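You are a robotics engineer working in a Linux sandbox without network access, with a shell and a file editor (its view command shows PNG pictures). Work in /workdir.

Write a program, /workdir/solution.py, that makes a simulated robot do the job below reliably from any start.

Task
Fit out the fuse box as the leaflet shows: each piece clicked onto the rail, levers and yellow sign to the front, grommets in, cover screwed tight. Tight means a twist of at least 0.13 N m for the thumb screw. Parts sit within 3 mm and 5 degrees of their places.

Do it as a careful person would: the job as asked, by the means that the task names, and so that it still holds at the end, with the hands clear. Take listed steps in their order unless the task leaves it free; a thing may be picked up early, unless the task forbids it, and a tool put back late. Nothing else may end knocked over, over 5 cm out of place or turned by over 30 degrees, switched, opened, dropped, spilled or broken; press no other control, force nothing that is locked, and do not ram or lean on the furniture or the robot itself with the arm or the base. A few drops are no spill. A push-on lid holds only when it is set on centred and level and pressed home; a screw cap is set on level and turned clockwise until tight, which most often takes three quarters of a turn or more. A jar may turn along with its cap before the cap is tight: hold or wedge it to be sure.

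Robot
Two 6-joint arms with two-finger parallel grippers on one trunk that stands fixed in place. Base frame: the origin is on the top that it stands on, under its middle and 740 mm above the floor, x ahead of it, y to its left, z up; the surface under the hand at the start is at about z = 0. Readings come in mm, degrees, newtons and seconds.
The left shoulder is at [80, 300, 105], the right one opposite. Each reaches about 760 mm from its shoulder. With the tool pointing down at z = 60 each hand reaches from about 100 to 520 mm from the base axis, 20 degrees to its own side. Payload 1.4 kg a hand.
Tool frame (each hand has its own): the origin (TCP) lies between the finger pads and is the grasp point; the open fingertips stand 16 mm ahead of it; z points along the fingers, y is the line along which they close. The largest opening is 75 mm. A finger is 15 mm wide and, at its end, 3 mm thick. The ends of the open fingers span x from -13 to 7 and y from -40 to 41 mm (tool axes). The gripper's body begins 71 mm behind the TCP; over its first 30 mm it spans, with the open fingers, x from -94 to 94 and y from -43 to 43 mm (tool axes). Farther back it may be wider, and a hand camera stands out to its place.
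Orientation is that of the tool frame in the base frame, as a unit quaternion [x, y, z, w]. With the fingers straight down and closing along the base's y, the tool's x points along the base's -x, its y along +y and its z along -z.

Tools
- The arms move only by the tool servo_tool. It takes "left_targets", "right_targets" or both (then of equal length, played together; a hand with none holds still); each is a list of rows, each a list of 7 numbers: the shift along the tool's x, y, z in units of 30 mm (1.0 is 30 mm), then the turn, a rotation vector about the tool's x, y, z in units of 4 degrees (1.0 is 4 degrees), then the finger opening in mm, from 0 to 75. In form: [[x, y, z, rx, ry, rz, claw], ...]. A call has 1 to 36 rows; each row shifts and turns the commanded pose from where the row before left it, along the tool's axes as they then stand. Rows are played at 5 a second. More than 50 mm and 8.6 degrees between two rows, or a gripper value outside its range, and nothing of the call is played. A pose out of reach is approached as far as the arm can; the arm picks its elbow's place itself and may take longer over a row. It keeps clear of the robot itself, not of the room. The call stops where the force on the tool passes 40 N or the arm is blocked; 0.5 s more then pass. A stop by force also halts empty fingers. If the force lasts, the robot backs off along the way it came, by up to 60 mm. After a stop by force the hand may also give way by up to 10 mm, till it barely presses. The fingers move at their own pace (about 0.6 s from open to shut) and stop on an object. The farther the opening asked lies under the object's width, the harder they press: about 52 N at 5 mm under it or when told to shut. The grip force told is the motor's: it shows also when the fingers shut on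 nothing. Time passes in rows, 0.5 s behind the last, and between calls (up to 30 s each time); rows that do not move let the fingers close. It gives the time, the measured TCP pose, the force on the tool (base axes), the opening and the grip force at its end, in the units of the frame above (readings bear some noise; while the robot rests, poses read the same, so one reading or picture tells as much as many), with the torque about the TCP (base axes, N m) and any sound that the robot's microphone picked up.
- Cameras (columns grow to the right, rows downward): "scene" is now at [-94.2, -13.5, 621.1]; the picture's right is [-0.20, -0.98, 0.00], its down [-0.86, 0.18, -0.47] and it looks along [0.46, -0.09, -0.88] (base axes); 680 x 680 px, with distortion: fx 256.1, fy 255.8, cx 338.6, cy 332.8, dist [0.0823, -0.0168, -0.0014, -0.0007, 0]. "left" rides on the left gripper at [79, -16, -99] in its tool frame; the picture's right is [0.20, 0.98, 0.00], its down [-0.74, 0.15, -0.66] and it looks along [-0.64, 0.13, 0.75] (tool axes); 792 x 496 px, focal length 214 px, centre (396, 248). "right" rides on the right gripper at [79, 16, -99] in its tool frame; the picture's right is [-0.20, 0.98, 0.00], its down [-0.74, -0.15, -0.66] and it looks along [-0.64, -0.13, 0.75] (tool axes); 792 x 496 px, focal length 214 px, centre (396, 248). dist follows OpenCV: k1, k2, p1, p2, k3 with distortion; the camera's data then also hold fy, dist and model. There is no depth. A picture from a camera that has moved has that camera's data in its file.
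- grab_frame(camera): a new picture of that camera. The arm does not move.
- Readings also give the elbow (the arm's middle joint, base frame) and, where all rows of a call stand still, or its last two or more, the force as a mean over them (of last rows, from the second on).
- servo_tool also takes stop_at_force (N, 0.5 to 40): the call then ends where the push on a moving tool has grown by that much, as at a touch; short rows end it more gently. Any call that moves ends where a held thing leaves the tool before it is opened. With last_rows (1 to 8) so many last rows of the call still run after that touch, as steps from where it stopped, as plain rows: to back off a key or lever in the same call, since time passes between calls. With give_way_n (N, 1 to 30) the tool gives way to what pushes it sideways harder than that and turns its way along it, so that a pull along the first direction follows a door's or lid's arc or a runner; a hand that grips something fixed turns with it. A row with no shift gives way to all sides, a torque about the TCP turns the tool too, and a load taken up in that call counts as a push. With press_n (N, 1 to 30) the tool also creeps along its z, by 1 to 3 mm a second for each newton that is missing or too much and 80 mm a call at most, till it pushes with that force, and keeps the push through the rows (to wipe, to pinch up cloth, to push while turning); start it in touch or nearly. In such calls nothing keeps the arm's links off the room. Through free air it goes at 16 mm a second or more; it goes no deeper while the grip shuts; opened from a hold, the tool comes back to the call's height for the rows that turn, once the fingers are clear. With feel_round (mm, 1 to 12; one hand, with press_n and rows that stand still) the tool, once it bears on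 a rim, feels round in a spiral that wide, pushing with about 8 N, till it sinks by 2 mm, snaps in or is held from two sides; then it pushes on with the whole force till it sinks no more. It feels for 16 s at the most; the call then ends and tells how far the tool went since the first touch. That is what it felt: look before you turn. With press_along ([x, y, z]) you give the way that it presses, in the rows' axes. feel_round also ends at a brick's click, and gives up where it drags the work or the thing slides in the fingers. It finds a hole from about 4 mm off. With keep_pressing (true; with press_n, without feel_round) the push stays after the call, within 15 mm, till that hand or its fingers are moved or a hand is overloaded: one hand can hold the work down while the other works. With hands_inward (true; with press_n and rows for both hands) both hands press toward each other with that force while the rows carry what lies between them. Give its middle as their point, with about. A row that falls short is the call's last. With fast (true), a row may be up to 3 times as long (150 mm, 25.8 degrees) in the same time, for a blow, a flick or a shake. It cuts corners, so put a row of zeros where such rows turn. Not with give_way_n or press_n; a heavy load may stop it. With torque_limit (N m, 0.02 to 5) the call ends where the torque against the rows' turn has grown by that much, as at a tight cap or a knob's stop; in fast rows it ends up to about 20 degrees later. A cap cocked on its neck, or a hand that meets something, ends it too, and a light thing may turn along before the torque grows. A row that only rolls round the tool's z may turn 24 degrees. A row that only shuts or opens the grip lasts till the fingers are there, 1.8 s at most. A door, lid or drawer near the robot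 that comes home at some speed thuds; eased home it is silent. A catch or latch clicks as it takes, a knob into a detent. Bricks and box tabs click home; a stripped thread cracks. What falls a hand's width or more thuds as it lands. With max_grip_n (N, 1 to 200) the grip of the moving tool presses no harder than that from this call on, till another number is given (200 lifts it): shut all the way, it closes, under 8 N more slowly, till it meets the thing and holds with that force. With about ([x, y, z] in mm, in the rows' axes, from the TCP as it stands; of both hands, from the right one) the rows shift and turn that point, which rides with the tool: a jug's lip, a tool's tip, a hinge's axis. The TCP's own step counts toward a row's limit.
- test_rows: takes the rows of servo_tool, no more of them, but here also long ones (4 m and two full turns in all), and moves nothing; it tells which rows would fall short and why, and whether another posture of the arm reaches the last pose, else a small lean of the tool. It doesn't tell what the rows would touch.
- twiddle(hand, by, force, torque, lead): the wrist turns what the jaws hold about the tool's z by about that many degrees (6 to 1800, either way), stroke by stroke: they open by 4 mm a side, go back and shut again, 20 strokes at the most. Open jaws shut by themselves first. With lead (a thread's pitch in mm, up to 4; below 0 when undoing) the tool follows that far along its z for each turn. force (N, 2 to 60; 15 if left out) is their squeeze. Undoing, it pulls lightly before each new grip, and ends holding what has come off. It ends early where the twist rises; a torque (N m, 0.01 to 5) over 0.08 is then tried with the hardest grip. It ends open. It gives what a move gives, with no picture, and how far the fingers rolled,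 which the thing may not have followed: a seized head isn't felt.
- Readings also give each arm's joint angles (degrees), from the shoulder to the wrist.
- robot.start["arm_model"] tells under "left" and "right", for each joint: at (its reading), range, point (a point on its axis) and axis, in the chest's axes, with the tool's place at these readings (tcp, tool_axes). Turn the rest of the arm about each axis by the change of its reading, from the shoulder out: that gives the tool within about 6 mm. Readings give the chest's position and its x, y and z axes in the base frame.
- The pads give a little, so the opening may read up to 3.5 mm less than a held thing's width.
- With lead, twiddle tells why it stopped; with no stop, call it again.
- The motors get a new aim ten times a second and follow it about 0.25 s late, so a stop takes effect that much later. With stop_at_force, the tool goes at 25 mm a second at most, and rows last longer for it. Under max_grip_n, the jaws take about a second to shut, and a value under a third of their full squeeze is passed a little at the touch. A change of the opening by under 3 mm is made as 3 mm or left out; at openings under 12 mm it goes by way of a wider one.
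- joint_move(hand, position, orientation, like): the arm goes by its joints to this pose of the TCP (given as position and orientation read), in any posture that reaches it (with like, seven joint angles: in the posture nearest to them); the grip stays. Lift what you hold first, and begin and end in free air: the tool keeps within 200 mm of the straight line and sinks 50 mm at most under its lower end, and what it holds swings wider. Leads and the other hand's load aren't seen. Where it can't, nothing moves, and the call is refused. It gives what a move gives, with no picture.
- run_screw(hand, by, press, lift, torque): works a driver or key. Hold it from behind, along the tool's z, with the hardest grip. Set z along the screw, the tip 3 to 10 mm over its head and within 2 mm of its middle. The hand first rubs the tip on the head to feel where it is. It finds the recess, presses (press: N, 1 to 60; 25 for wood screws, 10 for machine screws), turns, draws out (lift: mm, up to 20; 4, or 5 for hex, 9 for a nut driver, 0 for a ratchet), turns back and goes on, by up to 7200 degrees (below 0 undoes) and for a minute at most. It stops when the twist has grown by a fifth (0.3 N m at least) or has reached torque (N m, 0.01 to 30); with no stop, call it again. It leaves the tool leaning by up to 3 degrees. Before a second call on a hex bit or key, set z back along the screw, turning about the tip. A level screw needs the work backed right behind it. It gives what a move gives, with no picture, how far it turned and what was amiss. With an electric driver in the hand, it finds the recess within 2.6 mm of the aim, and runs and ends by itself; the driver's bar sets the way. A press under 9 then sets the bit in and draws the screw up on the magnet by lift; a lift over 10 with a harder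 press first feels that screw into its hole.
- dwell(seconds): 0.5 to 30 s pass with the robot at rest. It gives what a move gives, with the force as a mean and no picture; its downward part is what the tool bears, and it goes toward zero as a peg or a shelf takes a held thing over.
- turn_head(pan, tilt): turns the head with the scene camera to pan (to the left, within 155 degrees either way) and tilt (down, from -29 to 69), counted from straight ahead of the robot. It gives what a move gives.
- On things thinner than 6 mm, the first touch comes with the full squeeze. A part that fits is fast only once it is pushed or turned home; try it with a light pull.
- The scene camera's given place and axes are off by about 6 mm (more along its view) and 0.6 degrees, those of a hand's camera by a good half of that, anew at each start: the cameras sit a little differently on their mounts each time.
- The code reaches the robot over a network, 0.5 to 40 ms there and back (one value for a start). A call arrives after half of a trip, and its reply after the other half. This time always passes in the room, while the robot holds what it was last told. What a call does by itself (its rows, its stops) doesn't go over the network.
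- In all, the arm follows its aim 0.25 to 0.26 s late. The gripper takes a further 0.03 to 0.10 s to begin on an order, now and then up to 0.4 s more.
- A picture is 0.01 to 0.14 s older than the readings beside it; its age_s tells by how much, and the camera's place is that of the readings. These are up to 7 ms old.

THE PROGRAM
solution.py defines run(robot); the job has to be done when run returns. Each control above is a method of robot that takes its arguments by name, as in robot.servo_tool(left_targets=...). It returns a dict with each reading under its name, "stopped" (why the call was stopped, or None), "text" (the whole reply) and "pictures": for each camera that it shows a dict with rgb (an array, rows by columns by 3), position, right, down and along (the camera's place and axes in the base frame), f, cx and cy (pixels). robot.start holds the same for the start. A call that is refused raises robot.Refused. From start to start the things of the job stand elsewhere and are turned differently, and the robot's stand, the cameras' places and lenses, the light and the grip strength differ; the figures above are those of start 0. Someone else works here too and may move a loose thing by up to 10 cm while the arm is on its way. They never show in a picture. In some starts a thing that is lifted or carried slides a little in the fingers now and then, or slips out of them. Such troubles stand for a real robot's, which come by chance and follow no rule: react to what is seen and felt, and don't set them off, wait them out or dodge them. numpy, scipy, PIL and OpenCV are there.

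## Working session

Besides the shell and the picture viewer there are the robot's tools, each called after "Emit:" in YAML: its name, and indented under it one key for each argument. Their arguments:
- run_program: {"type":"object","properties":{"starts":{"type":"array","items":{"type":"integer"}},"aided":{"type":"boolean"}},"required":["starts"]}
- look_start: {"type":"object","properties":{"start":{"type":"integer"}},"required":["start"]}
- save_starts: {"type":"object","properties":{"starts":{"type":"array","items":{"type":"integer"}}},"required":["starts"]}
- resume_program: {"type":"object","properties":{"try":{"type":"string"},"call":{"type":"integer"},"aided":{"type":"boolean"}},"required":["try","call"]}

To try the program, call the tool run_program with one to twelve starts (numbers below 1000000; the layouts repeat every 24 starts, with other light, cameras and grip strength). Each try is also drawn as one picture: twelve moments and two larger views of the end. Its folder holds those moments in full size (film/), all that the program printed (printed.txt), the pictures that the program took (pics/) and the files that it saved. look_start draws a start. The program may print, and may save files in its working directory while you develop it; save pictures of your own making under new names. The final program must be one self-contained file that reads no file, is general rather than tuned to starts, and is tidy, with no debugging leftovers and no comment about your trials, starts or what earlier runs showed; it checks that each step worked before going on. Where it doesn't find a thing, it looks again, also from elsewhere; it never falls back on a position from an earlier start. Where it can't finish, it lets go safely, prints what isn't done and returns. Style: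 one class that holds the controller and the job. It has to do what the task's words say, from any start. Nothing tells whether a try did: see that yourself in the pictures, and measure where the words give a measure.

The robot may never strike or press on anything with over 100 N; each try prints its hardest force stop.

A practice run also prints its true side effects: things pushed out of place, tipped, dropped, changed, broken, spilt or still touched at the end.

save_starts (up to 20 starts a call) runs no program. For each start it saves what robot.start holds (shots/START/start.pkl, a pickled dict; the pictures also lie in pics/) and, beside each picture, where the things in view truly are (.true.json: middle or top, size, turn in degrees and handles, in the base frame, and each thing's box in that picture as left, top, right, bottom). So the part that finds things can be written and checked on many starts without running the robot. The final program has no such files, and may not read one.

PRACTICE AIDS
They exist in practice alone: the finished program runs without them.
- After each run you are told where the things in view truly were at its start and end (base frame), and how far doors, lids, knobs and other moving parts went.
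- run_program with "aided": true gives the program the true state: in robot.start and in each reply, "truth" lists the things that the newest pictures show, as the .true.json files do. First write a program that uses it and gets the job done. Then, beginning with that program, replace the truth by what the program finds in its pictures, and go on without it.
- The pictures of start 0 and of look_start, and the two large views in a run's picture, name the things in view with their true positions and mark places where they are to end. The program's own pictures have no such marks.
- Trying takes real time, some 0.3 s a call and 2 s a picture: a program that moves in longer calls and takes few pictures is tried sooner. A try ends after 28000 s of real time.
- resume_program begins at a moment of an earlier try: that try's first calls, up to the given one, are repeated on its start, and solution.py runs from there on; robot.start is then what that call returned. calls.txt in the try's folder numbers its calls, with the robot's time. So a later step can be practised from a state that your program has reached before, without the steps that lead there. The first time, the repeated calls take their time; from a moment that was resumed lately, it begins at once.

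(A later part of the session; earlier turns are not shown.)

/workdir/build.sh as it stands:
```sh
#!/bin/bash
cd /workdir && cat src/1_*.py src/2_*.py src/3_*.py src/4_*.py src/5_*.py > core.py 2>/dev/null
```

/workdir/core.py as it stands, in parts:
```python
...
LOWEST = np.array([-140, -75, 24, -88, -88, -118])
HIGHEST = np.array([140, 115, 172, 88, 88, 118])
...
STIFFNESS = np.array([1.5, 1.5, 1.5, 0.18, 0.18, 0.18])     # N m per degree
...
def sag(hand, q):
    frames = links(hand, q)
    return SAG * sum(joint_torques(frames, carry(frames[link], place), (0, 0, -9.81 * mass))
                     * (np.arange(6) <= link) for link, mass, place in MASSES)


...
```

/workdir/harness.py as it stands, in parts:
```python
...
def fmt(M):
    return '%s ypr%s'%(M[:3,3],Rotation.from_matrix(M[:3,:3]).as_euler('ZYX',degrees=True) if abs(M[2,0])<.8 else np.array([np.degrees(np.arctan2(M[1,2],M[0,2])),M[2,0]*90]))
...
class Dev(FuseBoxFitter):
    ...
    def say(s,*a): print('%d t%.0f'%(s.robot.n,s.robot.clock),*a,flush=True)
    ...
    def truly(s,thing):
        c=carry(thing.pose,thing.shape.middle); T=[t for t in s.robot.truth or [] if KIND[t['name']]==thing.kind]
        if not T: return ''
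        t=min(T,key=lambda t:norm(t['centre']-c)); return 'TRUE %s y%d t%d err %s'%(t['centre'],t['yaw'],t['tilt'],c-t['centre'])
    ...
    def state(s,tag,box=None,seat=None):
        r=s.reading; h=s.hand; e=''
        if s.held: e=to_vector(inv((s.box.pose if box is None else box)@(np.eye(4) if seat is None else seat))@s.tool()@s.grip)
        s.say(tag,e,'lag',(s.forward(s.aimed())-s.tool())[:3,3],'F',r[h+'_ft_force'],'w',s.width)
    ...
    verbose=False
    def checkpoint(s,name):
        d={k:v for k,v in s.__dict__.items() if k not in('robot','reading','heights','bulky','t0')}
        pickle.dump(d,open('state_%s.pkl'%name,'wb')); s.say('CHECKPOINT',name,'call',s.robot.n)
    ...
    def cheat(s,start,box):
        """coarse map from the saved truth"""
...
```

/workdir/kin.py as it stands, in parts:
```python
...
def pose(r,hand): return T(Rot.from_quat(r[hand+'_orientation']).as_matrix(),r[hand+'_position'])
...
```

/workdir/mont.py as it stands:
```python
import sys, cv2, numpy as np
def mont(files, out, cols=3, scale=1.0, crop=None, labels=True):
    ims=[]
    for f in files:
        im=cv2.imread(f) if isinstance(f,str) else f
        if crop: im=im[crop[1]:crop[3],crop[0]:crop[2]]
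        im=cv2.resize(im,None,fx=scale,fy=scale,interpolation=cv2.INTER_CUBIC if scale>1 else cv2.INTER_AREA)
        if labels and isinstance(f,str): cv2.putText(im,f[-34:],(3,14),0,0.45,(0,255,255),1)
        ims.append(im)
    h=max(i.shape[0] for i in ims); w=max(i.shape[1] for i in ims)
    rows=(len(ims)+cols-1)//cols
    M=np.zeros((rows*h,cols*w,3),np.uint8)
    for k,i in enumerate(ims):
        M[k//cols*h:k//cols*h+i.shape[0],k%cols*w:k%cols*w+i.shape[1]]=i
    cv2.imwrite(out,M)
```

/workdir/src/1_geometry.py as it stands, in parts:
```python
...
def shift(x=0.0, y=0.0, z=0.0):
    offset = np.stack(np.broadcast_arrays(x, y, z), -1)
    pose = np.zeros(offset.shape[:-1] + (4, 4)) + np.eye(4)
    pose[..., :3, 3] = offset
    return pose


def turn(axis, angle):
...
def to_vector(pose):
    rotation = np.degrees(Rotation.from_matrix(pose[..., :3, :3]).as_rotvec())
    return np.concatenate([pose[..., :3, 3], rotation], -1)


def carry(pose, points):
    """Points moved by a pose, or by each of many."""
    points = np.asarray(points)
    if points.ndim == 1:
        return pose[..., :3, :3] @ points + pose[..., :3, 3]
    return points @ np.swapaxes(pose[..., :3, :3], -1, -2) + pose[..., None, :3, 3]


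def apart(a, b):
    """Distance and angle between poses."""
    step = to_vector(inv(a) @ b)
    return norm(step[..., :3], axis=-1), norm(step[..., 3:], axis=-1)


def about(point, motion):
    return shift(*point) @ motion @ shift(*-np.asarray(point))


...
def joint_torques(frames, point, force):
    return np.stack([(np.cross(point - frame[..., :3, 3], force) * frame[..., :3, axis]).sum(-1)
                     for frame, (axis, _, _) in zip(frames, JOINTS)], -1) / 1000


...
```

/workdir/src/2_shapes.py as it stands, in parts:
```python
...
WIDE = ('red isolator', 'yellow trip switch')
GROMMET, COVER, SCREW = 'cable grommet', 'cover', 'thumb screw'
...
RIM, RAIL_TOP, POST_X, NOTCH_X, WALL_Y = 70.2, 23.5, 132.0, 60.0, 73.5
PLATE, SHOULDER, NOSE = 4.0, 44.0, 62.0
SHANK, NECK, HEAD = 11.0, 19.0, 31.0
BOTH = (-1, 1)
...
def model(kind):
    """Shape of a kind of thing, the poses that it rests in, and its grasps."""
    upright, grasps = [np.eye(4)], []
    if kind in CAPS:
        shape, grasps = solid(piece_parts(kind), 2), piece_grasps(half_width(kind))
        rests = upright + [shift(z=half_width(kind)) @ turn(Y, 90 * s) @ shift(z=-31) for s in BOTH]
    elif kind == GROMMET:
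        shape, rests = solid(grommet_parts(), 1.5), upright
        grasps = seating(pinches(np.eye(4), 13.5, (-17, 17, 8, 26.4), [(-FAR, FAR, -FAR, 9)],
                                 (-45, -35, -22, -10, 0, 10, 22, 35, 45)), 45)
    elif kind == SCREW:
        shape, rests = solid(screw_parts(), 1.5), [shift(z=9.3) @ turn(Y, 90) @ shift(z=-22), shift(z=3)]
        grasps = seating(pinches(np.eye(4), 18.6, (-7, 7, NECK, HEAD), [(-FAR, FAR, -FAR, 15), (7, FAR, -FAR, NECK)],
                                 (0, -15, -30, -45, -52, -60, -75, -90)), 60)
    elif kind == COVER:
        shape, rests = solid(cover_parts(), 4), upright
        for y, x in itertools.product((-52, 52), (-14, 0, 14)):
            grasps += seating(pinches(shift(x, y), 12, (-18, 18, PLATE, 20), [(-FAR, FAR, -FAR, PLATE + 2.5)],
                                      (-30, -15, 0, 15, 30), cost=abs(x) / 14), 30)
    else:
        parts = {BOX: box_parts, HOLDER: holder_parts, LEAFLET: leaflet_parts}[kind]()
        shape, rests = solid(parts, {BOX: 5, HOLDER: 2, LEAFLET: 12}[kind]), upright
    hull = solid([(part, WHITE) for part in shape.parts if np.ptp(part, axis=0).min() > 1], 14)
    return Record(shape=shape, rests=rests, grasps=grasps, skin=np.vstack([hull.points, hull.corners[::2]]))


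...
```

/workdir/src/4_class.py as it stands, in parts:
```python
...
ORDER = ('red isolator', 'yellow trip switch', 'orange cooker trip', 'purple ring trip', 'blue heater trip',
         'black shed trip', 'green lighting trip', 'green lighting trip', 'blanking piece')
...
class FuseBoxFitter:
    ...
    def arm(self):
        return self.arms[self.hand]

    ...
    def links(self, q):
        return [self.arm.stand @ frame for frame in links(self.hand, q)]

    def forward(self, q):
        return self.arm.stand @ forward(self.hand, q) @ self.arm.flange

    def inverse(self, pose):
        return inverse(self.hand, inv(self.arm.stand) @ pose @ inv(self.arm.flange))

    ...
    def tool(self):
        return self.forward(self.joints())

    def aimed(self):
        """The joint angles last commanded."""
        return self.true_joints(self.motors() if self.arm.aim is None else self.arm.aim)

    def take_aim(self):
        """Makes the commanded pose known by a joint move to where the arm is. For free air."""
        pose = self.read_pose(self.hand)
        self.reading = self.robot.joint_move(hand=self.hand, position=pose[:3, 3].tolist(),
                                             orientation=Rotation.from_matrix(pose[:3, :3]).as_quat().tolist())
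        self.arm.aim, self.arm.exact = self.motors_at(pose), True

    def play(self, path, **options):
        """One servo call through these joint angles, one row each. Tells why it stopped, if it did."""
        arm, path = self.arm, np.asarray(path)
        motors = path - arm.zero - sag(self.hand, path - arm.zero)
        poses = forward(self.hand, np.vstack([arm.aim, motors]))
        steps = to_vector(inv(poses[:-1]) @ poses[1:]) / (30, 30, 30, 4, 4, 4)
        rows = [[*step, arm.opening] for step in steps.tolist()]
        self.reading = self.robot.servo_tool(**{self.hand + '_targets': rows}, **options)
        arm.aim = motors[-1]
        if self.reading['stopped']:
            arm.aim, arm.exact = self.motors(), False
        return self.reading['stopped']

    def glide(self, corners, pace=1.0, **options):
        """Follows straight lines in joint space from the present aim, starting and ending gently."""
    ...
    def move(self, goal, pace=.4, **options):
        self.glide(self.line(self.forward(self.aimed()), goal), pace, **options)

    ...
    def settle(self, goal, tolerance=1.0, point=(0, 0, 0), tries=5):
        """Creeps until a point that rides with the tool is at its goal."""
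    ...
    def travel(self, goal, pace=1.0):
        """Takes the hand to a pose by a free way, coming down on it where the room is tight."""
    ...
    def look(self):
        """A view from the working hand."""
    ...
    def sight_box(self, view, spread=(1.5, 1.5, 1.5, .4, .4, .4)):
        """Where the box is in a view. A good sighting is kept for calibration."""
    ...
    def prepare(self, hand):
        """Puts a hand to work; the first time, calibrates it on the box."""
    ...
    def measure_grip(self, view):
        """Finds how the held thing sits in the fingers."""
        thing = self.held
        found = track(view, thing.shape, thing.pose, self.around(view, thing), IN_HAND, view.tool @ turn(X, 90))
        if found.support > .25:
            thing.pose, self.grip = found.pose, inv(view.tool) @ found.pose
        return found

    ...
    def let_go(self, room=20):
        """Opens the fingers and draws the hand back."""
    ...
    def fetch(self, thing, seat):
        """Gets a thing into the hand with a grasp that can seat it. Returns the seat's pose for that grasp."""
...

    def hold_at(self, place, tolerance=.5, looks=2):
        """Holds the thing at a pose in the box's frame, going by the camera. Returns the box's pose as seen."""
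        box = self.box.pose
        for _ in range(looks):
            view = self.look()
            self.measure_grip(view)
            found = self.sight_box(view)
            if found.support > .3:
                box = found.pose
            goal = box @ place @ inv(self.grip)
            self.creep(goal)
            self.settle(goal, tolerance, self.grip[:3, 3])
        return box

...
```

```bash
cd /workdir && grep -v settle runs/013_start3/printed.txt | cut -c1-150 | sed -n '10,66p'; grep -v settle runs/013_start27/printed.txt | cut -c1-150 | sed -n '10,30p'
```

```text
26 t41 errors [-0.   0.5  0.3 -0.6  0.2  0.5  0.4 -0.1 -1.2  1.2 -0.7  0.  -0.1  0.4  0. ] [283.  350.2   0. ] ypr[-89.9   0.    0. ]
26 t41 CHECKPOINT cal call 26
26 t41 plan red isolator left cost 15.6 lean -50 w 45 [177.4 672.4   0. ] ypr[177.4   0.    0. ] 0.9s
28 t46 #12 see red isolator True 0.93 moved [-0.9  2.9  0.9 -0.8  0.1 -0.2] facing 11.6 TRUE [224.0, 823.0, 18.0] y-111 t90 err [-3.5  0.4 -1.1]
38 t60 #13 grip 0.61 n104 [0.4 0.2 0.1 0.1 0.7 0.2] w 44.8
46 t69 #14 see red isolator True 0.91 moved [ 3.8  0.8 -2.1 -0.3 -0.6  0.4] facing 24.5 TRUE [177.0, 672.0, 35.0] y178 t0 err [-2.8 -1.5 -1.1]
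46 t69 plan red isolator left cost 3.5 lean 12 w 45 final 0.0s
48 t71 #15 see red isolator True 0.83 moved [-1.6 -0.6 -0.5  0.2  0.  -0.2] facing 39.3 TRUE [177.0, 672.0, 35.0] y178 t0 err [-1.1 -0.9 -0.7]
56 t91 CHECKPOINT hover63 call 56
57 t91 #16 grip 0.68 n147 [0.5 0.2 2.8 0.  1.1 0.1] w 44.4
57 t91 #16 box 0.86 n249 [-0.   0.6  0.4  0.1  0.1 -0.3]
59 t94 hover [-2.8 -0.2 17.1 -0.4 -0.4  0.3] lag [1.6 0.9 2.7] F [-1.5, 0.9, -2.6] w 44.4
60 t94 #17 grip 0.69 n149 [ 0.   0.  -0.  -0.1  0.   0. ] w 44.4
60 t94 #17 box 0.86 n247 [-0.7  0.1  0.8  0.   0.1 -0.1]
63 t97 over [-0.7 -3.7  6.7  3.3 -0.4  0.2] lag [2.7 1.3 4.8] F [-1.3, 1.6, -2.7] w 44.4
64 t98 touch [ 0.4 -3.8  2.7  3.3 -0.4  0.2] lag [-0.  -0.4 -2.7] F [0.0, -0.5, 4.2] w 44.4
65 t99 hook [-0.8  3.2  1.7  4.3  0.2  0.1] lag [18.3 -5.4  0.5] F [-4.3, 0.5, 3.1] w 44.8
66 t101 level [-0.7  2.5  0.7  0.7  0.3  0.2] lag [11.2 -5.3 -4.2] F [-3.4, 1.6, 3.4] w 44.4
67 t101 TRUE [285.0, 269.0, 56.0] y-90 t0 err [-0.5 -0.3 -0.3]
68 t102 press 10 [-0.4  1.6  0.3  0.4  0.   0. ] lag [ -5.6  -7.4 -15. ] F [2.0, -2.0, 10.9] w 44.4
69 t103 press 18 [ 0.7  1.  -0.3  0.3 -0.1 -0.1] lag [ -9.3 -13.1 -25.6] F [0.3, -0.3, 16.8] w 44.4
70 t105 press 24 [ 1.5  1.  -0.8  0.2 -0.2 -0.1] lag [-12.6 -17.3 -33.3] F [1.1, -0.4, 22.2] w 44.4
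   [71] heard: snap
71 t106 press 30 [ 1.5 -1.3 -3.3 -0.4 -0.1  0.1] lag [-14.4 -22.1 -38.7] F [0.4, -0.2, 24.3] w 44.8
72 t107 relaxed [-1.   0.6  0.4  0.2  0.4 -0.1] lag [-0.4 -0.5 -0.5] F [-1.2, 1.4, -0.8] w 44.4
75 t110 TRUE [285.0, 269.0, 55.0] y-90 t0 err [-1.4  1.5  0.3]
75 t110 plan yellow trip switch left cost 26.5 lean -90 w 45 [ 94.2 528.9  17.7] ypr[176.  90.] 1.4s
77 t116 #20 see yellow trip switch True 0.99 moved [ 0.3  0.3 -2.  -0.3 -0.3  0.1] facing 1.8 TRUE [79.0, 514.0, 18.0] y18 t90 err [-1.7 -1.1 -0.3]
84 t128 #21 grip 0.81 n203 [ 0.1  0.3 -0.1 -0.   0.3 -0. ] w 44.4
91 t136 #22 see yellow trip switch True 0.83 moved [-0.  -1.3  1.7 -0.  -0.1 -0.1] facing 4.0 TRUE [58.0, 531.0, 18.0] y177 t90 err [-1.5 -1.2  0. ]
91 t136 plan yellow trip switch left cost 15.2 lean -56 w 45 [109.6 511.6   0. ] ypr[-148.1    0.     0. ] 1.5s
93 t140 #23 see yellow trip switch True 0.95 moved [ 0.2 -0.6  0.4  0.2  0.2  0.1] facing 4.9 TRUE [58.0, 531.0, 18.0] y177 t90 err [-1.9 -1.9  0.1]
102 t155 #24 grip 0.77 n132 [ 3.9  0.1  1.   0.1 -0.9 -0.5] w 44.4
110 t164 #25 see yellow trip switch True 0.87 moved [ 0.7 -1.1  0.5  0.1 -0.3 -0.1] facing 10.4 TRUE [108.0, 515.0, 35.0] y-148 t0 err [-2.8  0.1 -0.3
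110 t164 plan yellow trip switch left cost 3.4 lean 0 w 45 final 0.0s
112 t167 #26 see yellow trip switch True 0.90 moved [-0.5  0.   0.3 -0.4 -0.  -0.3] facing 22.5 TRUE [108.0, 515.0, 35.0] y-148 t0 err [-2.3  0.2  0.1
122 t182 CHECKPOINT hover27 call 122
123 t182 #27 grip 0.62 n155 [-1.   0.3  0.3  0.2  0.8  0. ] w 44.8
123 t182 #27 box 0.86 n259 [ 0.2  1.1 -0.1  0.1 -0.1 -0.1]
129 t187 hover [-3.1 -1.9 14.9 -0.9 -0.  -0.2] lag [ 1.8 -1.6  4.2] F [-1.4, -0.5, -2.5] w 44.8
130 t187 #28 grip 0.69 n161 [-0.1  0.1  0.1  0.1  0.1  0. ] w 44.8
130 t187 #28 box 0.82 n279 [ 0.2  0.6  0.2  0.  -0.1 -0.1]
135 t192 over [-0.7 -2.8  6.6  3.5  0.1  0.1] lag [ 3.2 -1.   4.5] F [-1.6, -0.5, -3.2] w 44.8
136 t193 touch [ 1.7 -6.1  2.8  2.9 -0.5 -0.1] lag [-0.4 -3.3 -1.5] F [0.8, 1.0, 2.7] w 44.8
137 t194 hook [ 2.   3.7  2.   4.4 -0.8  0.1] lag [19.  -0.8  3.2] F [-0.6, 1.0, 3.7] w 44.8
138 t196 level [ 2.1  3.2  0.8  1.1 -1.   0. ] lag [10.  -0.9 -1.6] F [-3.4, 1.9, 1.0] w 44.8
139 t196 TRUE [285.0, 305.0, 56.0] y-90 t0 err [-0.4 -0.7 -0.4]
140 t197 press 10 [ 1.8  1.5  0.3  0.5 -0.8  0.2] lag [-10.5  -0.1 -12. ] F [-1.5, 0.2, 9.0] w 44.8
141 t198 press 18 [ 1.   1.4 -0.4  0.4 -0.6  0.2] lag [-17.7   2.9 -21. ] F [-0.3, 1.5, 15.1] w 44.8
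142 t200 press 24 [ 0.8  1.1 -0.8  0.1 -0.5  0.2] lag [-23.2   5.3 -27.5] F [0.8, 1.4, 20.5] w 44.8
143 t201 press 30 [ 0.7 -1.9 -4.4 -0.7 -0.6  0.2] lag [-26.9   7.5 -30.7] F [1.3, 1.0, 24.8] w 44.8
   [144] heard: snap
144 t202 press 36 [ 0.9 -2.5 -5.4 -0.7 -0.5  0.2] lag [-32.4  10.4 -36. ] F [0.7, 3.7, 27.3] w 44.8
145 t204 relaxed [ 1.5  1.4 -0.3  0.6 -0.6  0.2] lag [-0.8  0.9  0.2] F [0.3, 3.6, -1.7] w 44.8
148 t207 TRUE [285.0, 305.0, 55.0] y-90 t0 err [-0.3 -1.  -0.6]
148 t207 plan orange cooker trip left cost 30.4 lean -105 w 45 [143.9 576.9   8.7] ypr[178.3  90. ] 1.6s
150 t212 #31 see orange cooker trip True 0.91 moved [-0.4 -3.4  2.  -0.8 -0.1  0.1] facing 0.9 TRUE [251.0, 706.0, 9.0] y125 t90 err [-3.5 -0.  -0.7]
26 t41 errors [ 0.   0.4  0.1 -0.5  0.2  0.  -0.3 -0.  -1.2 -0.1 -0.  -0.7  0.   0.2  0. ] [284.2 351.3   0. ] ypr[-89.9   0.    0. ]
26 t41 CHECKPOINT cal call 26
26 t41 plan cable grommet left cost 4.2 lean -22 w 13.5 final 0.2s
28 t49 #12 see cable grommet True 0.70 moved [ 1.2 -0.8 -0.3  0.   0.  -0.4] facing 0.0 TRUE [335.0, -82.0, 13.0] y-92 t0 err [-0.9 -1.2 -0.1]
37 t62 CHECKPOINT grommet60 call 37
38 t62 #13 grip 0.81 n52 [-0.9  0.2 -0.3 -0.   1.9  0.1] w 12.9
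38 t62 #13 box 0.75 n225 [ 0.   0.6  0.1 -0.1  0.1 -0. ]
39 t63 hover [-3.1  0.7 34.6 -0.2  9.7  0.1] lag [-1.2  0.7 -1.5] F [1.0, 1.2, 0.6] w 12.9
40 t63 #14 grip 0.83 n53 [-0.3  0.   0.1  0.   0.8  0. ] w 12.9
40 t63 #14 box 0.75 n224 [ 0.6  1.   0.2 -0.   0.2 -0.2]
46 t68 over [-4.2 -0.3 32.1  0.1 10.1 -0. ] lag [0.5 0.  3.1] F [-0.1, -1.5, -1.4] w 12.9
47 t70 touch [-4.9  0.1 22.5 -0.1 10.1  0.3] lag [-1.9  0.8 -5.7] F [-0.6, -0.8, 4.4] w 12.9
48 t71 hook [ 1.9 -0.1 19.3  0.2  9.4  0.1] lag [-1.9 -8.5 -5.1] F [0.0, 0.9, 0.2] w 12.9
49 t72 level [ 1.4 -0.6 13.7 -0.3  0.3  0. ] lag [-2.6 -5.5 -0.7] F [2.4, 1.1, 1.8] w 12.9
50 t72 TRUE [358.0, 290.0, 70.0] y-90 t2 err [ 0.  0. -0.]
51 t74 half [ 1.3 -0.2  5.5 -0.4  0.2 -0.3] lag [-2.6  2.8 -1.6] F [3.4, -0.4, 2.0] w 12.9
52 t75 press 3 [ 0.8  0.   2.7 -0.1  0.1 -0.2] lag [-2.7  2.4 -7.7] F [0.9, -0.9, 4.0] w 12.9
53 t76 press 8 [ 0.5 -0.3  1.9 -0.   0.4 -0.4] lag [ -7.    4.6 -15.1] F [0.4, 0.0, 6.6] w 12.9
54 t78 press 14 [-0.4 -0.4  0.6 -0.1  0.6 -0.1] lag [-12.8   6.8 -23.4] F [0.2, -1.3, 12.7] w 12.9
55 t79 press 20 [-0.8 -0.9 -1.  -0.5  0.7 -0.1] lag [-18.6   9.3 -31. ] F [0.4, -1.4, 17.3] w 12.9
56 t80 press 26 [-0.7 -1.6 -1.9 -0.7  0.7 -0.3] lag [-24.6  12.3 -38.9] F [-1.0, -2.1, 23.2] w 12.9
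```

```bash
cd /workdir
python - <<'E'
p='src/4_class.py'; s=open(p).read()
s=s.replace("""        motors = path - arm.zero - sag(self.hand, path - arm.zero)
""","""        motors = np.clip(path - arm.zero - sag(self.hand, path - arm.zero), LOWEST + .5, HIGHEST - .5)
""")
a=s.index("    def hold_at(self"); s=s[:a].rstrip()+'\n'
open(p,'w').write(s)
p='src/2_shapes.py'; s=open(p).read()
s=s.replace("PLATE, SHOULDER, NOSE = 4.0, 44.0, 62.0","PLATE, SHOULDER, NOSE, FOOT, NOTCH_Z = 4.0, 44.0, 62.0, 19.6, 43.0")
s=s.replace("""(0, -15, -30, -45, -52, -60, -75, -90)), 60)""","""(0, -15, -30, -45, -52, -60, -75, -90)), 60)
        for grasp in grasps:
            grasp.cost += 3 * (grasp.lean != 0)""")
open(p,'w').write(s)
E
cat > src/5_job.py <<'E'

    # ------------------------------------------------------------ fitting

    def survey_seat(self):
        """Measures the held thing and the box in one picture. Returns the box's pose as seen from here."""
        view = self.look()
        self.measure_grip(view)
        found = self.sight_box(view)
        return found.pose if found.support > .3 else self.box.pose

    def hold_at(self, pose, tolerance):
        goal = pose @ inv(self.grip)
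        self.move(goal)
        self.settle(goal, tolerance, self.grip[:3, 3])

    def offset(self, pose):
        """Where the held thing is, seen from a pose."""
        return to_vector(inv(pose) @ self.tool() @ self.grip)

    def press(self, pose, force=(0, 0, 0), rows=4, point=(0, 0, 0)):
        """Aims the held thing at a pose and beyond, so that a point of it presses with a force in the pose's axes.

        Tells whether it was heard to click.
        """
        q = self.inverse(pose @ inv(self.grip))[0]
        aim = q + joint_torques(self.links(q), carry(pose, point), pose[:3, :3] @ force) / STIFFNESS
        rows = max(rows, int(max(apart(*self.forward([self.aimed(), aim])) / np.array([25, 5]))) + 1)
        self.play(np.linspace(self.aimed(), aim, rows + 1)[1:])
        return 'snap' in self.reading['text'] or 'click' in self.reading['text']

    def clip_on(self, thing, place):
        """Hooks a piece's front foot on the rail, against its neighbour or the end stop, and presses it home."""
        seat = self.fetch(thing, place)
        self.travel(self.box.pose @ shift(-9, 0, 22) @ seat @ inv(self.grip), .7)
        tilt, beside = about((0, 18, 0), turn(X, 3.5)), 10 if thing.kind == ORDER[0] else 20
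        for _ in range(4):
            home = self.survey_seat() @ place
            turned = inv(place) @ seat
            self.grip = self.grip @ inv(turned)
            seat = place
            self.press(home @ shift(-4, -3, beside) @ tilt); self.trace('beside', home)
            self.press(home @ shift(0, -3, beside) @ tilt, (1.5, 0, 0)); self.trace('against', home)
            self.press(home @ shift(0, -3, 4) @ tilt, (1.5, 0, -2)); self.trace('touch', home)
            self.press(home @ shift(0, 0, 2) @ tilt, (1.5, 3, -2)); self.trace('hook', home)
            self.press(home @ shift(0, 0, 1), (1, 2, -4)); self.trace('level', home)
            clicked = self.offset(home)[Z] < 4 and any(self.press(home, (.5, 0, -force)) for force in (12, 24, 32, 39, 46, 52))
            self.trace('pressed', home)
            self.press(home); self.trace('relaxed', home)
            if clicked:
                self.let_go(12)
                thing.pose, thing.seated = self.box.pose @ place, True
                return
            self.press(home @ shift(-2, 0, 24))
        raise RuntimeError('the %s does not click in' % thing.kind)

    def slot_in(self, thing, place):
        """Dips a corner of a grommet into its notch, slides it up to the notch's side and pushes it down."""
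        seat = self.fetch(thing, place)
        tilts = [about((-12 * way, 0, 5), turn(Y, 10 * way)) for way in BOTH]
        k = np.argmax([self.inverse(self.box.pose @ seat @ shift(z=34) @ tilt @ inv(self.grip))[1] for tilt in tilts])
        way, tilt = BOTH[k], tilts[k]
        self.travel(self.box.pose @ seat @ shift(-3 * way, 0, 42) @ tilt @ inv(self.grip), .7)
        for _ in range(6):
            home = self.survey_seat() @ seat
            self.hold_at(home @ shift(-3 * way, 0, 33) @ tilt, .8); self.trace('over', home)
            self.press(home @ shift(-3 * way, 0, 22) @ tilt, (0, 0, -2)); self.trace('touch', home)
            if self.offset(home)[Z] < 24.5:
                self.press(home @ shift(z=20) @ tilt, (3 * way, 0, -2)); self.trace('hook', home)
                self.press(home @ shift(z=17), (2 * way, 0, -3)); self.trace('level', home)
                self.press(home @ shift(z=9), (0, 0, -3)); self.trace('half', home)
                if self.offset(home)[Z] < 16:
                    for force in (8, 20, 30):
                        self.press(home, (0, 0, -force)); self.trace('press', home)
                    self.press(home); self.trace('relaxed', home)
                    self.let_go(12)
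                    thing.pose, thing.seated = self.box.pose @ seat, True
                    return
            self.press(home @ shift(z=40) @ tilt)
        raise RuntimeError('the grommet does not go into its notch')

    def put_on(self, thing, place):
        """Dips the front right corner of the cover's window beside the pieces, slides it up to them and lowers it."""
        self.fetch(thing, place)
        tilt = about((-100, 23, 0), turn(X, 4) @ turn(Y, 1))
        self.travel(self.box.pose @ place @ shift(3, -3, 36) @ inv(self.grip), .6)
        self.mark('cover')
        for _ in range(5):
            home = self.survey_seat() @ place
            self.hold_at(home @ shift(3, -3, 25) @ tilt, 1.2); self.trace('over', home)
            self.press(home @ shift(3, -3, 12) @ tilt, (0, 0, -1.5)); self.trace('touch', home)
            self.press(home @ shift(z=10) @ tilt, (-3, 3, -1.5)); self.trace('hook', home)
            self.press(home @ shift(z=5), (-1.5, 1.5, -3)); self.trace('level', home)
            self.press(home, (0, 0, -5)); self.trace('down', home)
            self.press(home); self.trace('relaxed', home)
            if self.offset(home)[Z] < 3:
                self.let_go(12)
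                thing.pose, thing.seated = self.box.pose @ place, True
                return
            self.press(home @ shift(z=32))
        raise RuntimeError('the cover does not go on')

    def trace(self, tag, home):
        pass

    def mark(self, name):
        pass
E
./build.sh
python - <<'E'
p='/workdir/harness.py'; s=open(p).read()
s=s.replace("    def checkpoint(s","""    def trace(s,tag,home): s.state(tag,home)
    def mark(s,name): s.checkpoint(name)
    def first(s,kind): return [t for t in s.things if t.kind==kind and not t.seated][0]
    def checkpoint(s""",1)
open(p,'w').write(s)
E
cat > solution.py <<'E'
import sys
sys.path.insert(0,'/workdir')
from harness import *
def run(robot):
    s=Dev(robot); start=int(os.getcwd().split('start')[-1])
    s.cheat(start,shift(280,350)@turn(Z,-90))
    for h in ('right','left'):
        s.hand=h; s.take_aim(); s.glide([np.array([0 if h=='left' else -80,-45,120,50,0,0.])])
    s.prepare('left'); s.say('errors',s.arm.errors,fmt(s.box.pose))
    s.checkpoint('cal')
    def done(t): s.look(); s.say('DONE',t.kind,s.truly(t))
    for x in (60,-60):
        t=s.first(GROMMET); s.slot_in(t,shift(x,WALL_Y,NOTCH_Z)); done(t)
    x=99
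    for kind in ORDER:
        w=36 if kind in WIDE else 18; seat=shift(x-w/2,0,FOOT); x-=w
        t=s.first(kind); s.clip_on(t,seat); done(t); s.checkpoint('piece%d'%x)
    t=s.first(COVER); s.put_on(t,shift(z=RIM)); done(t); s.checkpoint('covered')
    s.say('real',time.time()-s.t0)
E
```

```text
(no output)
```

Emit:
run_program:
  starts: [3,13]
  aided: true

```text
start 3: the program crashed; ended at 219 s after 156 calls; force stops 0; side effects: none; picture: runs/014_start3/film.png
truly, at the start (base frame, mm): cable grommet middle [335.0, -82.0, 13.0], turned -92.0 degrees; cable grommet middle [295.0, -104.0, 13.0], turned -104.0 degrees; fuse box cover middle [230.0, 88.0, 10.0], turned -17.0 degrees; isolator middle [224.0, 823.0, 18.0], turned -111.0 degrees; trip switch middle [79.0, 514.0, 18.0], turned 18.0 degrees; cooker trip middle [251.0, 706.0, 9.0], turned 125.0 degrees; ring trip middle [217.0, 591.0, 9.0], turned 57.0 degrees; heater trip middle [134.0, 758.0, 9.0], turned 6.0 degrees; shed trip middle [343.0, 619.0, 9.0], turned -176.0 degrees; lighting trip middle [461.0, 690.0, 9.0], turned -113.0 degrees; lighting trip middle [410.0, 837.0, 9.0], turned -54.0 degrees; blanking piece middle [414.0, 511.0, 9.0], turned -119.0 degrees; thumb screw middle [220.0, -63.0, 19.0], turned -90.0 degrees; thumb screw middle [220.0, -117.0, 19.0], turned -90.0 degrees; leaflet middle [579.0, 400.0, 133.0], turned -90.0 degrees
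truly, at the end (base frame, mm): cable grommet middle [358.0, 290.0, 56.0], turned -90.0 degrees; cable grommet middle [358.0, 410.0, 56.0], turned 90.0 degrees; fuse box cover middle [230.0, 88.0, 10.0], turned -17.0 degrees; isolator middle [285.0, 269.0, 55.0], turned -90.0 degrees; trip switch middle [27.0, 542.0, 18.0], turned 6.0 degrees; cooker trip middle [251.0, 706.0, 9.0], turned 125.0 degrees; heater trip middle [134.0, 758.0, 9.0], turned 6.0 degrees; shed trip middle [343.0, 619.0, 9.0], turned -176.0 degrees; lighting trip middle [461.0, 690.0, 9.0], turned -113.0 degrees; lighting trip middle [410.0, 837.0, 9.0], turned -54.0 degrees; blanking piece middle [414.0, 511.0, 9.0], turned -119.0 degrees; thumb screw middle [220.0, -63.0, 19.0], turned -90.0 degrees; thumb screw middle [220.0, -117.0, 19.0], turned -90.0 degrees
18 t170 hook [-0.2  3.6  4.1  4.3  0.  -0.1] lag [ 21.3 -12.6  -2. ] F [-4.1, 0.4, 4.9] w 44.4
119 t172 level [-0.5  3.2  3.4  0.9  0.   0. ] lag [ 12.4 -10.1  -6.8] F [-3.1, 0.9, 6.7] w 44.4
   [121] heard: snap
121 t174 pressed [ 0.   1.   1.3  0.6  0.  -0.1] lag [-15.3 -15.9 -33. ] F [0.2, 1.3, 22.3] w 44.4
122 t176 relaxed [-2.4  2.   2.7  0.8  0.4 -0.1] lag [-1.  -1.9 -2.8] F [-1.6, 0.8, 2.3] w 44.4
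125 t179 DONE red isolator TRUE [285.0, 269.0, 55.0] y-90 t0 err [-1.8  0.1 -0.5]
125 t179 CHECKPOINT piece63 call 125
125 t179 plan yellow trip switch left cost 26.4 lean -90 w 45 [ -3.7 541.   17.7] ypr[-15.2  90. ] 1.5s
127 t185 #25 see yellow trip switch True 1.00 moved [ 0.4  0.2 -2.2 -0.2 -0.2  0.2] facing 1.8 TRUE [79.0, 514.0, 18.0] y18 t90 err [-2. -1. -0.]
137 t196 #26 grip 0.97 n243 [ 0.6  0.3 -0.4 -0.1 -0.1  0.4] w 44.4
145 t204 #27 see yellow trip switch True 1.00 moved [-0.1 -0.7  0.6 -0.3 -0.3 -0.3] facing 3.8 TRUE [32.0, 535.0, 18.0] y-14 t90 err [-1.3 -1.2  0.4]
145 t204 plan yellow trip switch left cost 15.0 lean -56 w 45 [ 22.7 604.2   0. ] ypr[-29.7   0.    0. ] 1.4s
148 t209 #28 see yellow trip switch True 0.88 moved [ 0.7  0.7 -0.5 -0.1  0.1  0. ] facing 4.6 TRUE [32.0, 535.0, 18.0] y-14 t90 err [-2.  -1.8  0.4]
   [156] STOP stopped in row 9 (left hand): the held thing left the tool; the commanded pose is now the measured one
Traceback (most recent call last):
  File "solution.py", line 17, in run
    t=s.first(kind); s.clip_on(t,seat); done(t); s.checkpoint('piece%d'%x)
                     ~~~~~~~~~^^^^^^^^
  File "/workdir/core.py", line 1170, in clip_on
    seat = self.fetch(thing, place)
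  File "/workdir/core.py", line 1136, in fetch
    self.set_down(step.target)
    ~~~~~~~~~~~~~^^^^^^^^^^^^^
  File "/workdir/core.py", line 1119, in set_down
    self.travel(shift(z=22) @ pose @ inv(self.grip), .8)
    ~~~~~~~~~~~^^^^^^^^^^^^^^^^^^^^^^^^^^^^^^^^^^^^^^^^^
  File "/workdir/core.py", line 871, in travel
    self.glide([*corners, *down], pace)
    ~~~~~~~~~~^^^^^^^^^^^^^^^^^^^^^^^^^
  File "/workdir/core.py", line 720, in glide
    raise RuntimeError('a move ended early: ' + stopped)
RuntimeError: a move ended early: stopped in row 9 (left hand): the held thing left the tool; the commanded pose is now the measured one

start 13: the program crashed; ended at 88 s after 64 calls; force stops 0; side effects: none; picture: runs/014_start13/film.png
truly, at the start (base frame, mm): cable grommet middle [301.0, -96.0, 13.0], turned 1.0 degrees; cable grommet middle [356.0, -81.0, 13.0], turned 98.0 degrees; fuse box cover middle [315.0, 91.0, 10.0], turned 2.0 degrees; isolator middle [409.0, 600.0, 18.0], turned -147.0 degrees; trip switch middle [410.0, 839.0, 18.0], turned 174.0 degrees; cooker trip middle [102.0, 747.0, 9.0], turned -50.0 degrees; ring trip middle [305.0, 635.0, 9.0], turned 150.0 degrees; heater trip middle [294.0, 745.0, 9.0], turned -94.0 degrees; shed trip middle [24.0, 549.0, 9.0], turned -20.0 degrees; lighting trip middle [156.0, 576.0, 9.0], turned 175.0 degrees; lighting trip middle [434.0, 468.0, 9.0], turned -174.0 degrees; blanking piece middle [206.0, 874.0, 9.0], turned 21.0 degrees; thumb screw middle [220.0, -63.0, 19.0], turned -90.0 degrees; thumb screw middle [190.0, -102.0, 10.0], turned 58.0 degrees; leaflet middle [579.0, 400.0, 133.0], turned -90.0 degrees
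truly, at the end (base frame, mm): cable grommet middle [356.0, -81.0, 13.0], turned 98.0 degrees; fuse box cover middle [315.0, 91.0, 10.0], turned 2.0 degrees; isolator middle [409.0, 600.0, 18.0], turned -147.0 degrees; trip switch middle [410.0, 839.0, 18.0], turned 174.0 degrees; cooker trip middle [102.0, 747.0, 9.0], turned -50.0 degrees; ring trip middle [305.0, 635.0, 9.0], turned 150.0 degrees; heater trip middle [294.0, 745.0, 9.0], turned -94.0 degrees; shed trip middle [24.0, 549.0, 9.0], turned -20.0 degrees; lighting trip middle [156.0, 576.0, 9.0], turned 175.0 degrees; lighting trip middle [434.0, 468.0, 9.0], turned -174.0 degrees; blanking piece middle [206.0, 874.0, 9.0], turned 21.0 degrees; thumb screw middle [220.0, -63.0, 19.0], turned -90.0 degrees; thumb screw middle [190.0, -102.0, 10.0], turned 58.0 degrees
e grommet left cost 3.6 lean -22 w 13.5 final 0.0s
30 t48 #13 see cable grommet True 0.77 moved [-0.5 -0.7  0.1  0.  -0.  -0.1] facing 0.0 TRUE [301.0, -96.0, 13.0] y1 t0 err [-11.8  -2.6   0.3]
39 t60 #14 grip 0.54 n29 [-0.2 -0.   0.4  0.   0.7  0. ] w 12.9
39 t60 #14 box 0.73 n248 [ 0.1  0.3 -0.2 -0.1  0.1 -0. ]
42 t63 over [-4.2  0.5 30.9  0.2 10.4 -0.1] lag [-1.6  0.1 -0.8] F [-0.5, 0.6, 0.3] w 12.9
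43 t65 touch [-5.  -0.5 25.4  0.3 10.4 -0. ] lag [-1.3  0.6 -8.5] F [-4.3, -0.6, 3.5] w 12.9
45 t66 #15 grip 0.67 n36 [-0.8  0.1  0.3  0.   1.2 -0. ] w 12.9
45 t66 #15 box 0.74 n250 [ 1.3  0.3  0.3 -0.1  0.1 -0.3]
51 t71 over [-4.5  0.9 31.  -0.4 10.2  0.1] lag [-2.1 -0.2 -0.7] F [1.1, 0.0, 0.4] w 12.9
52 t73 touch [-4.9  1.  22.2 -0.1 10.3  0.1] lag [-2.9  0.8 -5.3] F [1.2, -1.9, 3.8] w 12.9
53 t74 hook [ 0.6  1.3 21.6  0.3  9.7  0.2] lag [-3.3 -9.7 -7.4] F [-1.0, 3.2, 1.8] w 12.9
54 t75 level [ 0.1  1.  15.3  0.1  0.6  0.2] lag [-4.1 -6.6 -2.3] F [2.8, 1.0, 2.4] w 12.9
55 t77 half [-1.3  1.   5.2 -0.2  0.5 -0.1] lag [-3.7  0.2 -1. ] F [1.5, -1.5, -0.1] w 12.9
56 t78 press [-1.3  0.7 -0.6 -0.2  0.7 -0.2] lag [ -8.4   2.5 -12. ] F [1.4, -0.1, 7.9] w 12.9
57 t79 press [-2.3  0.2 -2.  -0.4  1.  -0.1] lag [-20.4   6.9 -28.4] F [0.4, -0.4, 16.4] w 12.9
58 t81 press [-2.7 -1.6 -5.1 -1.   1.1 -0.1] lag [-30.   10.8 -39.1] F [-0.6, -0.8, 24.0] w 12.9
59 t82 relaxed [ 0.2  0.9  0.1 -0.2  0.4 -0.2] lag [-1.   0.4 -0.1] F [2.9, 1.0, 1.0] w 12.9
62 t85 DONE cable grommet TRUE [358.0, 290.0, 56.0] y-90 t0 err [-9.1 -1.8  0.2]
62 t85 plan cable grommet left cost 3.3 lean 22 w 13.5 final 0.0s
64 t88 #17 see cable grommet False 0.24 moved [0. 0. 0. 0. 0. 0.] facing 0.0 TRUE [356.0, -81.0, 13.0] y98 t0 err [0.  0.  0.2]
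Traceback (most recent call last):
  File "solution.py", line 13, in run
    t=s.first(GROMMET); s.slot_in(t,shift(x,WALL_Y,NOTCH_Z)); done(t)
                        ~~~~~~~~~^^^^^^^^^^^^^^^^^^^^^^^^^^^
  File "/workdir/core.py", line 1195, in slot_in
    seat = self.fetch(thing, place)
  File "/workdir/core.py", line 1133, in fetch
    step = self.pick(thing, self.box.pose @ seat)
  File "/workdir/core.py", line 1081, in pick
    raise RuntimeError('the %s is not where it was' % thing.kind)
RuntimeError: the cable grommet is not where it was
```

```bash
cd /workdir && cut -c1-150 runs/014_start13/printed.txt | sed -n '1,13p'; cut -c1-150 runs/014_start3/printed.txt | sed -n '38,56p'; python ov.py 14:13 3,7,11,12
```

```text
10 t14 #3 box 0.94 n585 [-17.4  12.    2.6   1.4   2.2   2.4]
12 t19 #4 box 0.87 n371 [ 8.9 -4.4 -2.3 -0.1 -1.3 -0.6]
14 t22 #5 box 0.87 n354 [-0.  -1.8  1.8 -0.3  0.2  0.3]
16 t25 #6 box 0.89 n558 [ 2.4 -0.8  0.6 -0.  -0.   0.1]
18 t28 #7 box 0.82 n625 [ 0.3  0.7 -0.3  0.  -0.   0.1]
20 t31 #8 box 0.85 n598 [ 0.2 -1.5 -0.4 -0.1  0.1 -0.1]
22 t35 #9 box 0.88 n585 [-0.6 -0.6  0.2 -0.2 -0.3  0.2]
24 t38 #10 box 0.84 n310 [ 1.4 -0.5  0.2 -0.1 -0.3 -0.1]
26 t41 #11 box 0.83 n481 [-0.2 -0.2  0.3 -0.1 -0.2  0.1]
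26 t41 errors [ 0.   0.2  1.   0.6 -2.1 -2.9  0.8 -0.1 -1.1  1.2  0.4 -1.   0.   0.3  0. ] [275.9 348.9   0. ] ypr[-90.5   0.    0. ]
26 t41 CHECKPOINT cal call 26
26 t41 plan cable grommet left cost 3.6 lean -22 w 13.5 final 0.1s
28 t46 #12 see cable grommet True 0.86 moved [-11.3  -1.7  -1.1   0.    0.   -0.4] facing 0.0 TRUE [301.0, -96.0, 13.0] y1 t0 err [-11.3  -1.9  -0.9]
74 t111 relaxed [ 0.9 -0.9 -0.5 -0.5  0.1  0. ] lag [-0.7 -0.9  0.5] F [-1.2, 0.4, -1.0] w 12.9
77 t114 DONE cable grommet TRUE [358.0, 410.0, 56.0] y90 t0 err [-1.5  0.2  0.2]
77 t114 plan red isolator left cost 15.6 lean -44 w 45 [153.8 659.5   0. ] ypr[-37.2   0.    0. ] 0.8s
79 t118 #18 see red isolator True 0.78 moved [-1.   2.4  0.5 -0.6  0.1 -0.1] facing 8.7 TRUE [224.0, 823.0, 18.0] y-111 t90 err [-2.7  0.6 -1.2]
88 t132 #19 grip 0.77 n137 [ 0.8 -0.  -0.  -0.1  0.7  0.3] w 44.8
96 t140 #20 see red isolator True 0.95 moved [ 2.9 -0.5 -1.1 -0.9  0.2 -0.4] facing 21.6 TRUE [157.0, 660.0, 35.0] y-37 t0 err [-1.1 -1.6 -0.7]
96 t140 plan red isolator left cost 3.6 lean 12 w 45 final 0.0s
98 t143 #21 see red isolator True 0.94 moved [-2.1  0.   0.2 -0.2  0.1  0.1] facing 37.1 TRUE [157.0, 660.0, 35.0] y-37 t0 err [-2.6 -0.3  0. ]
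106 t155 #22 grip 0.38 n83 [ 0.2  0.1  1.8 -0.   5.6  0.1] w 44.4
106 t155 #22 box 0.86 n219 [ 0.3  0.5  0.6  0.1  0.2 -0.2]
107 t157 beside [-3.2 -3.9  8.   2.8  0.3 -0.2] lag [0.1 1.2 0.8] F [3.7, -1.2, 0.9] w 44.4
108 t158 against [-0.8 -4.8  7.4  3.1 -0.1 -0.1] lag [ 3.5 -8.   0.1] F [0.8, 1.2, -1.4] w 44.4
109 t159 touch [-0.6 -4.7  6.9  3.2 -0.2 -0.1] lag [ 2.6 -9.1 -8. ] F [0.5, 1.1, 6.5] w 44.4
110 t161 hook [-0.9  2.2  6.2  4.6  0.2 -0.1] lag [ 22.7 -13.4  -4.2] F [-5.2, 2.3, 4.4] w 44.8
111 t162 level [-1.7  2.   5.3  1.1  0.6  0.4] lag [ 13.7 -10.9  -8.9] F [-4.1, 2.6, 5.2] w 44.4
111 t162 pressed [-1.7  2.   5.3  1.1  0.6  0.4] lag [ 13.7 -10.9  -8.9] F [-4.1, 2.6, 5.2] w 44.4
112 t163 relaxed [-3.3  1.9  5.8  1.   0.8  0.1] lag [-0.7 -2.4 -5.9] F [-0.6, -0.9, 5.1] w 44.4
114 t165 #23 grip 0.53 n115 [-1.2  0.2  1.6 -0.1  0.6  0. ] w 44.4
114 t165 #23 box 0.85 n211 [-1.  -0.1  0.6  0.   0.1  0. ]
```

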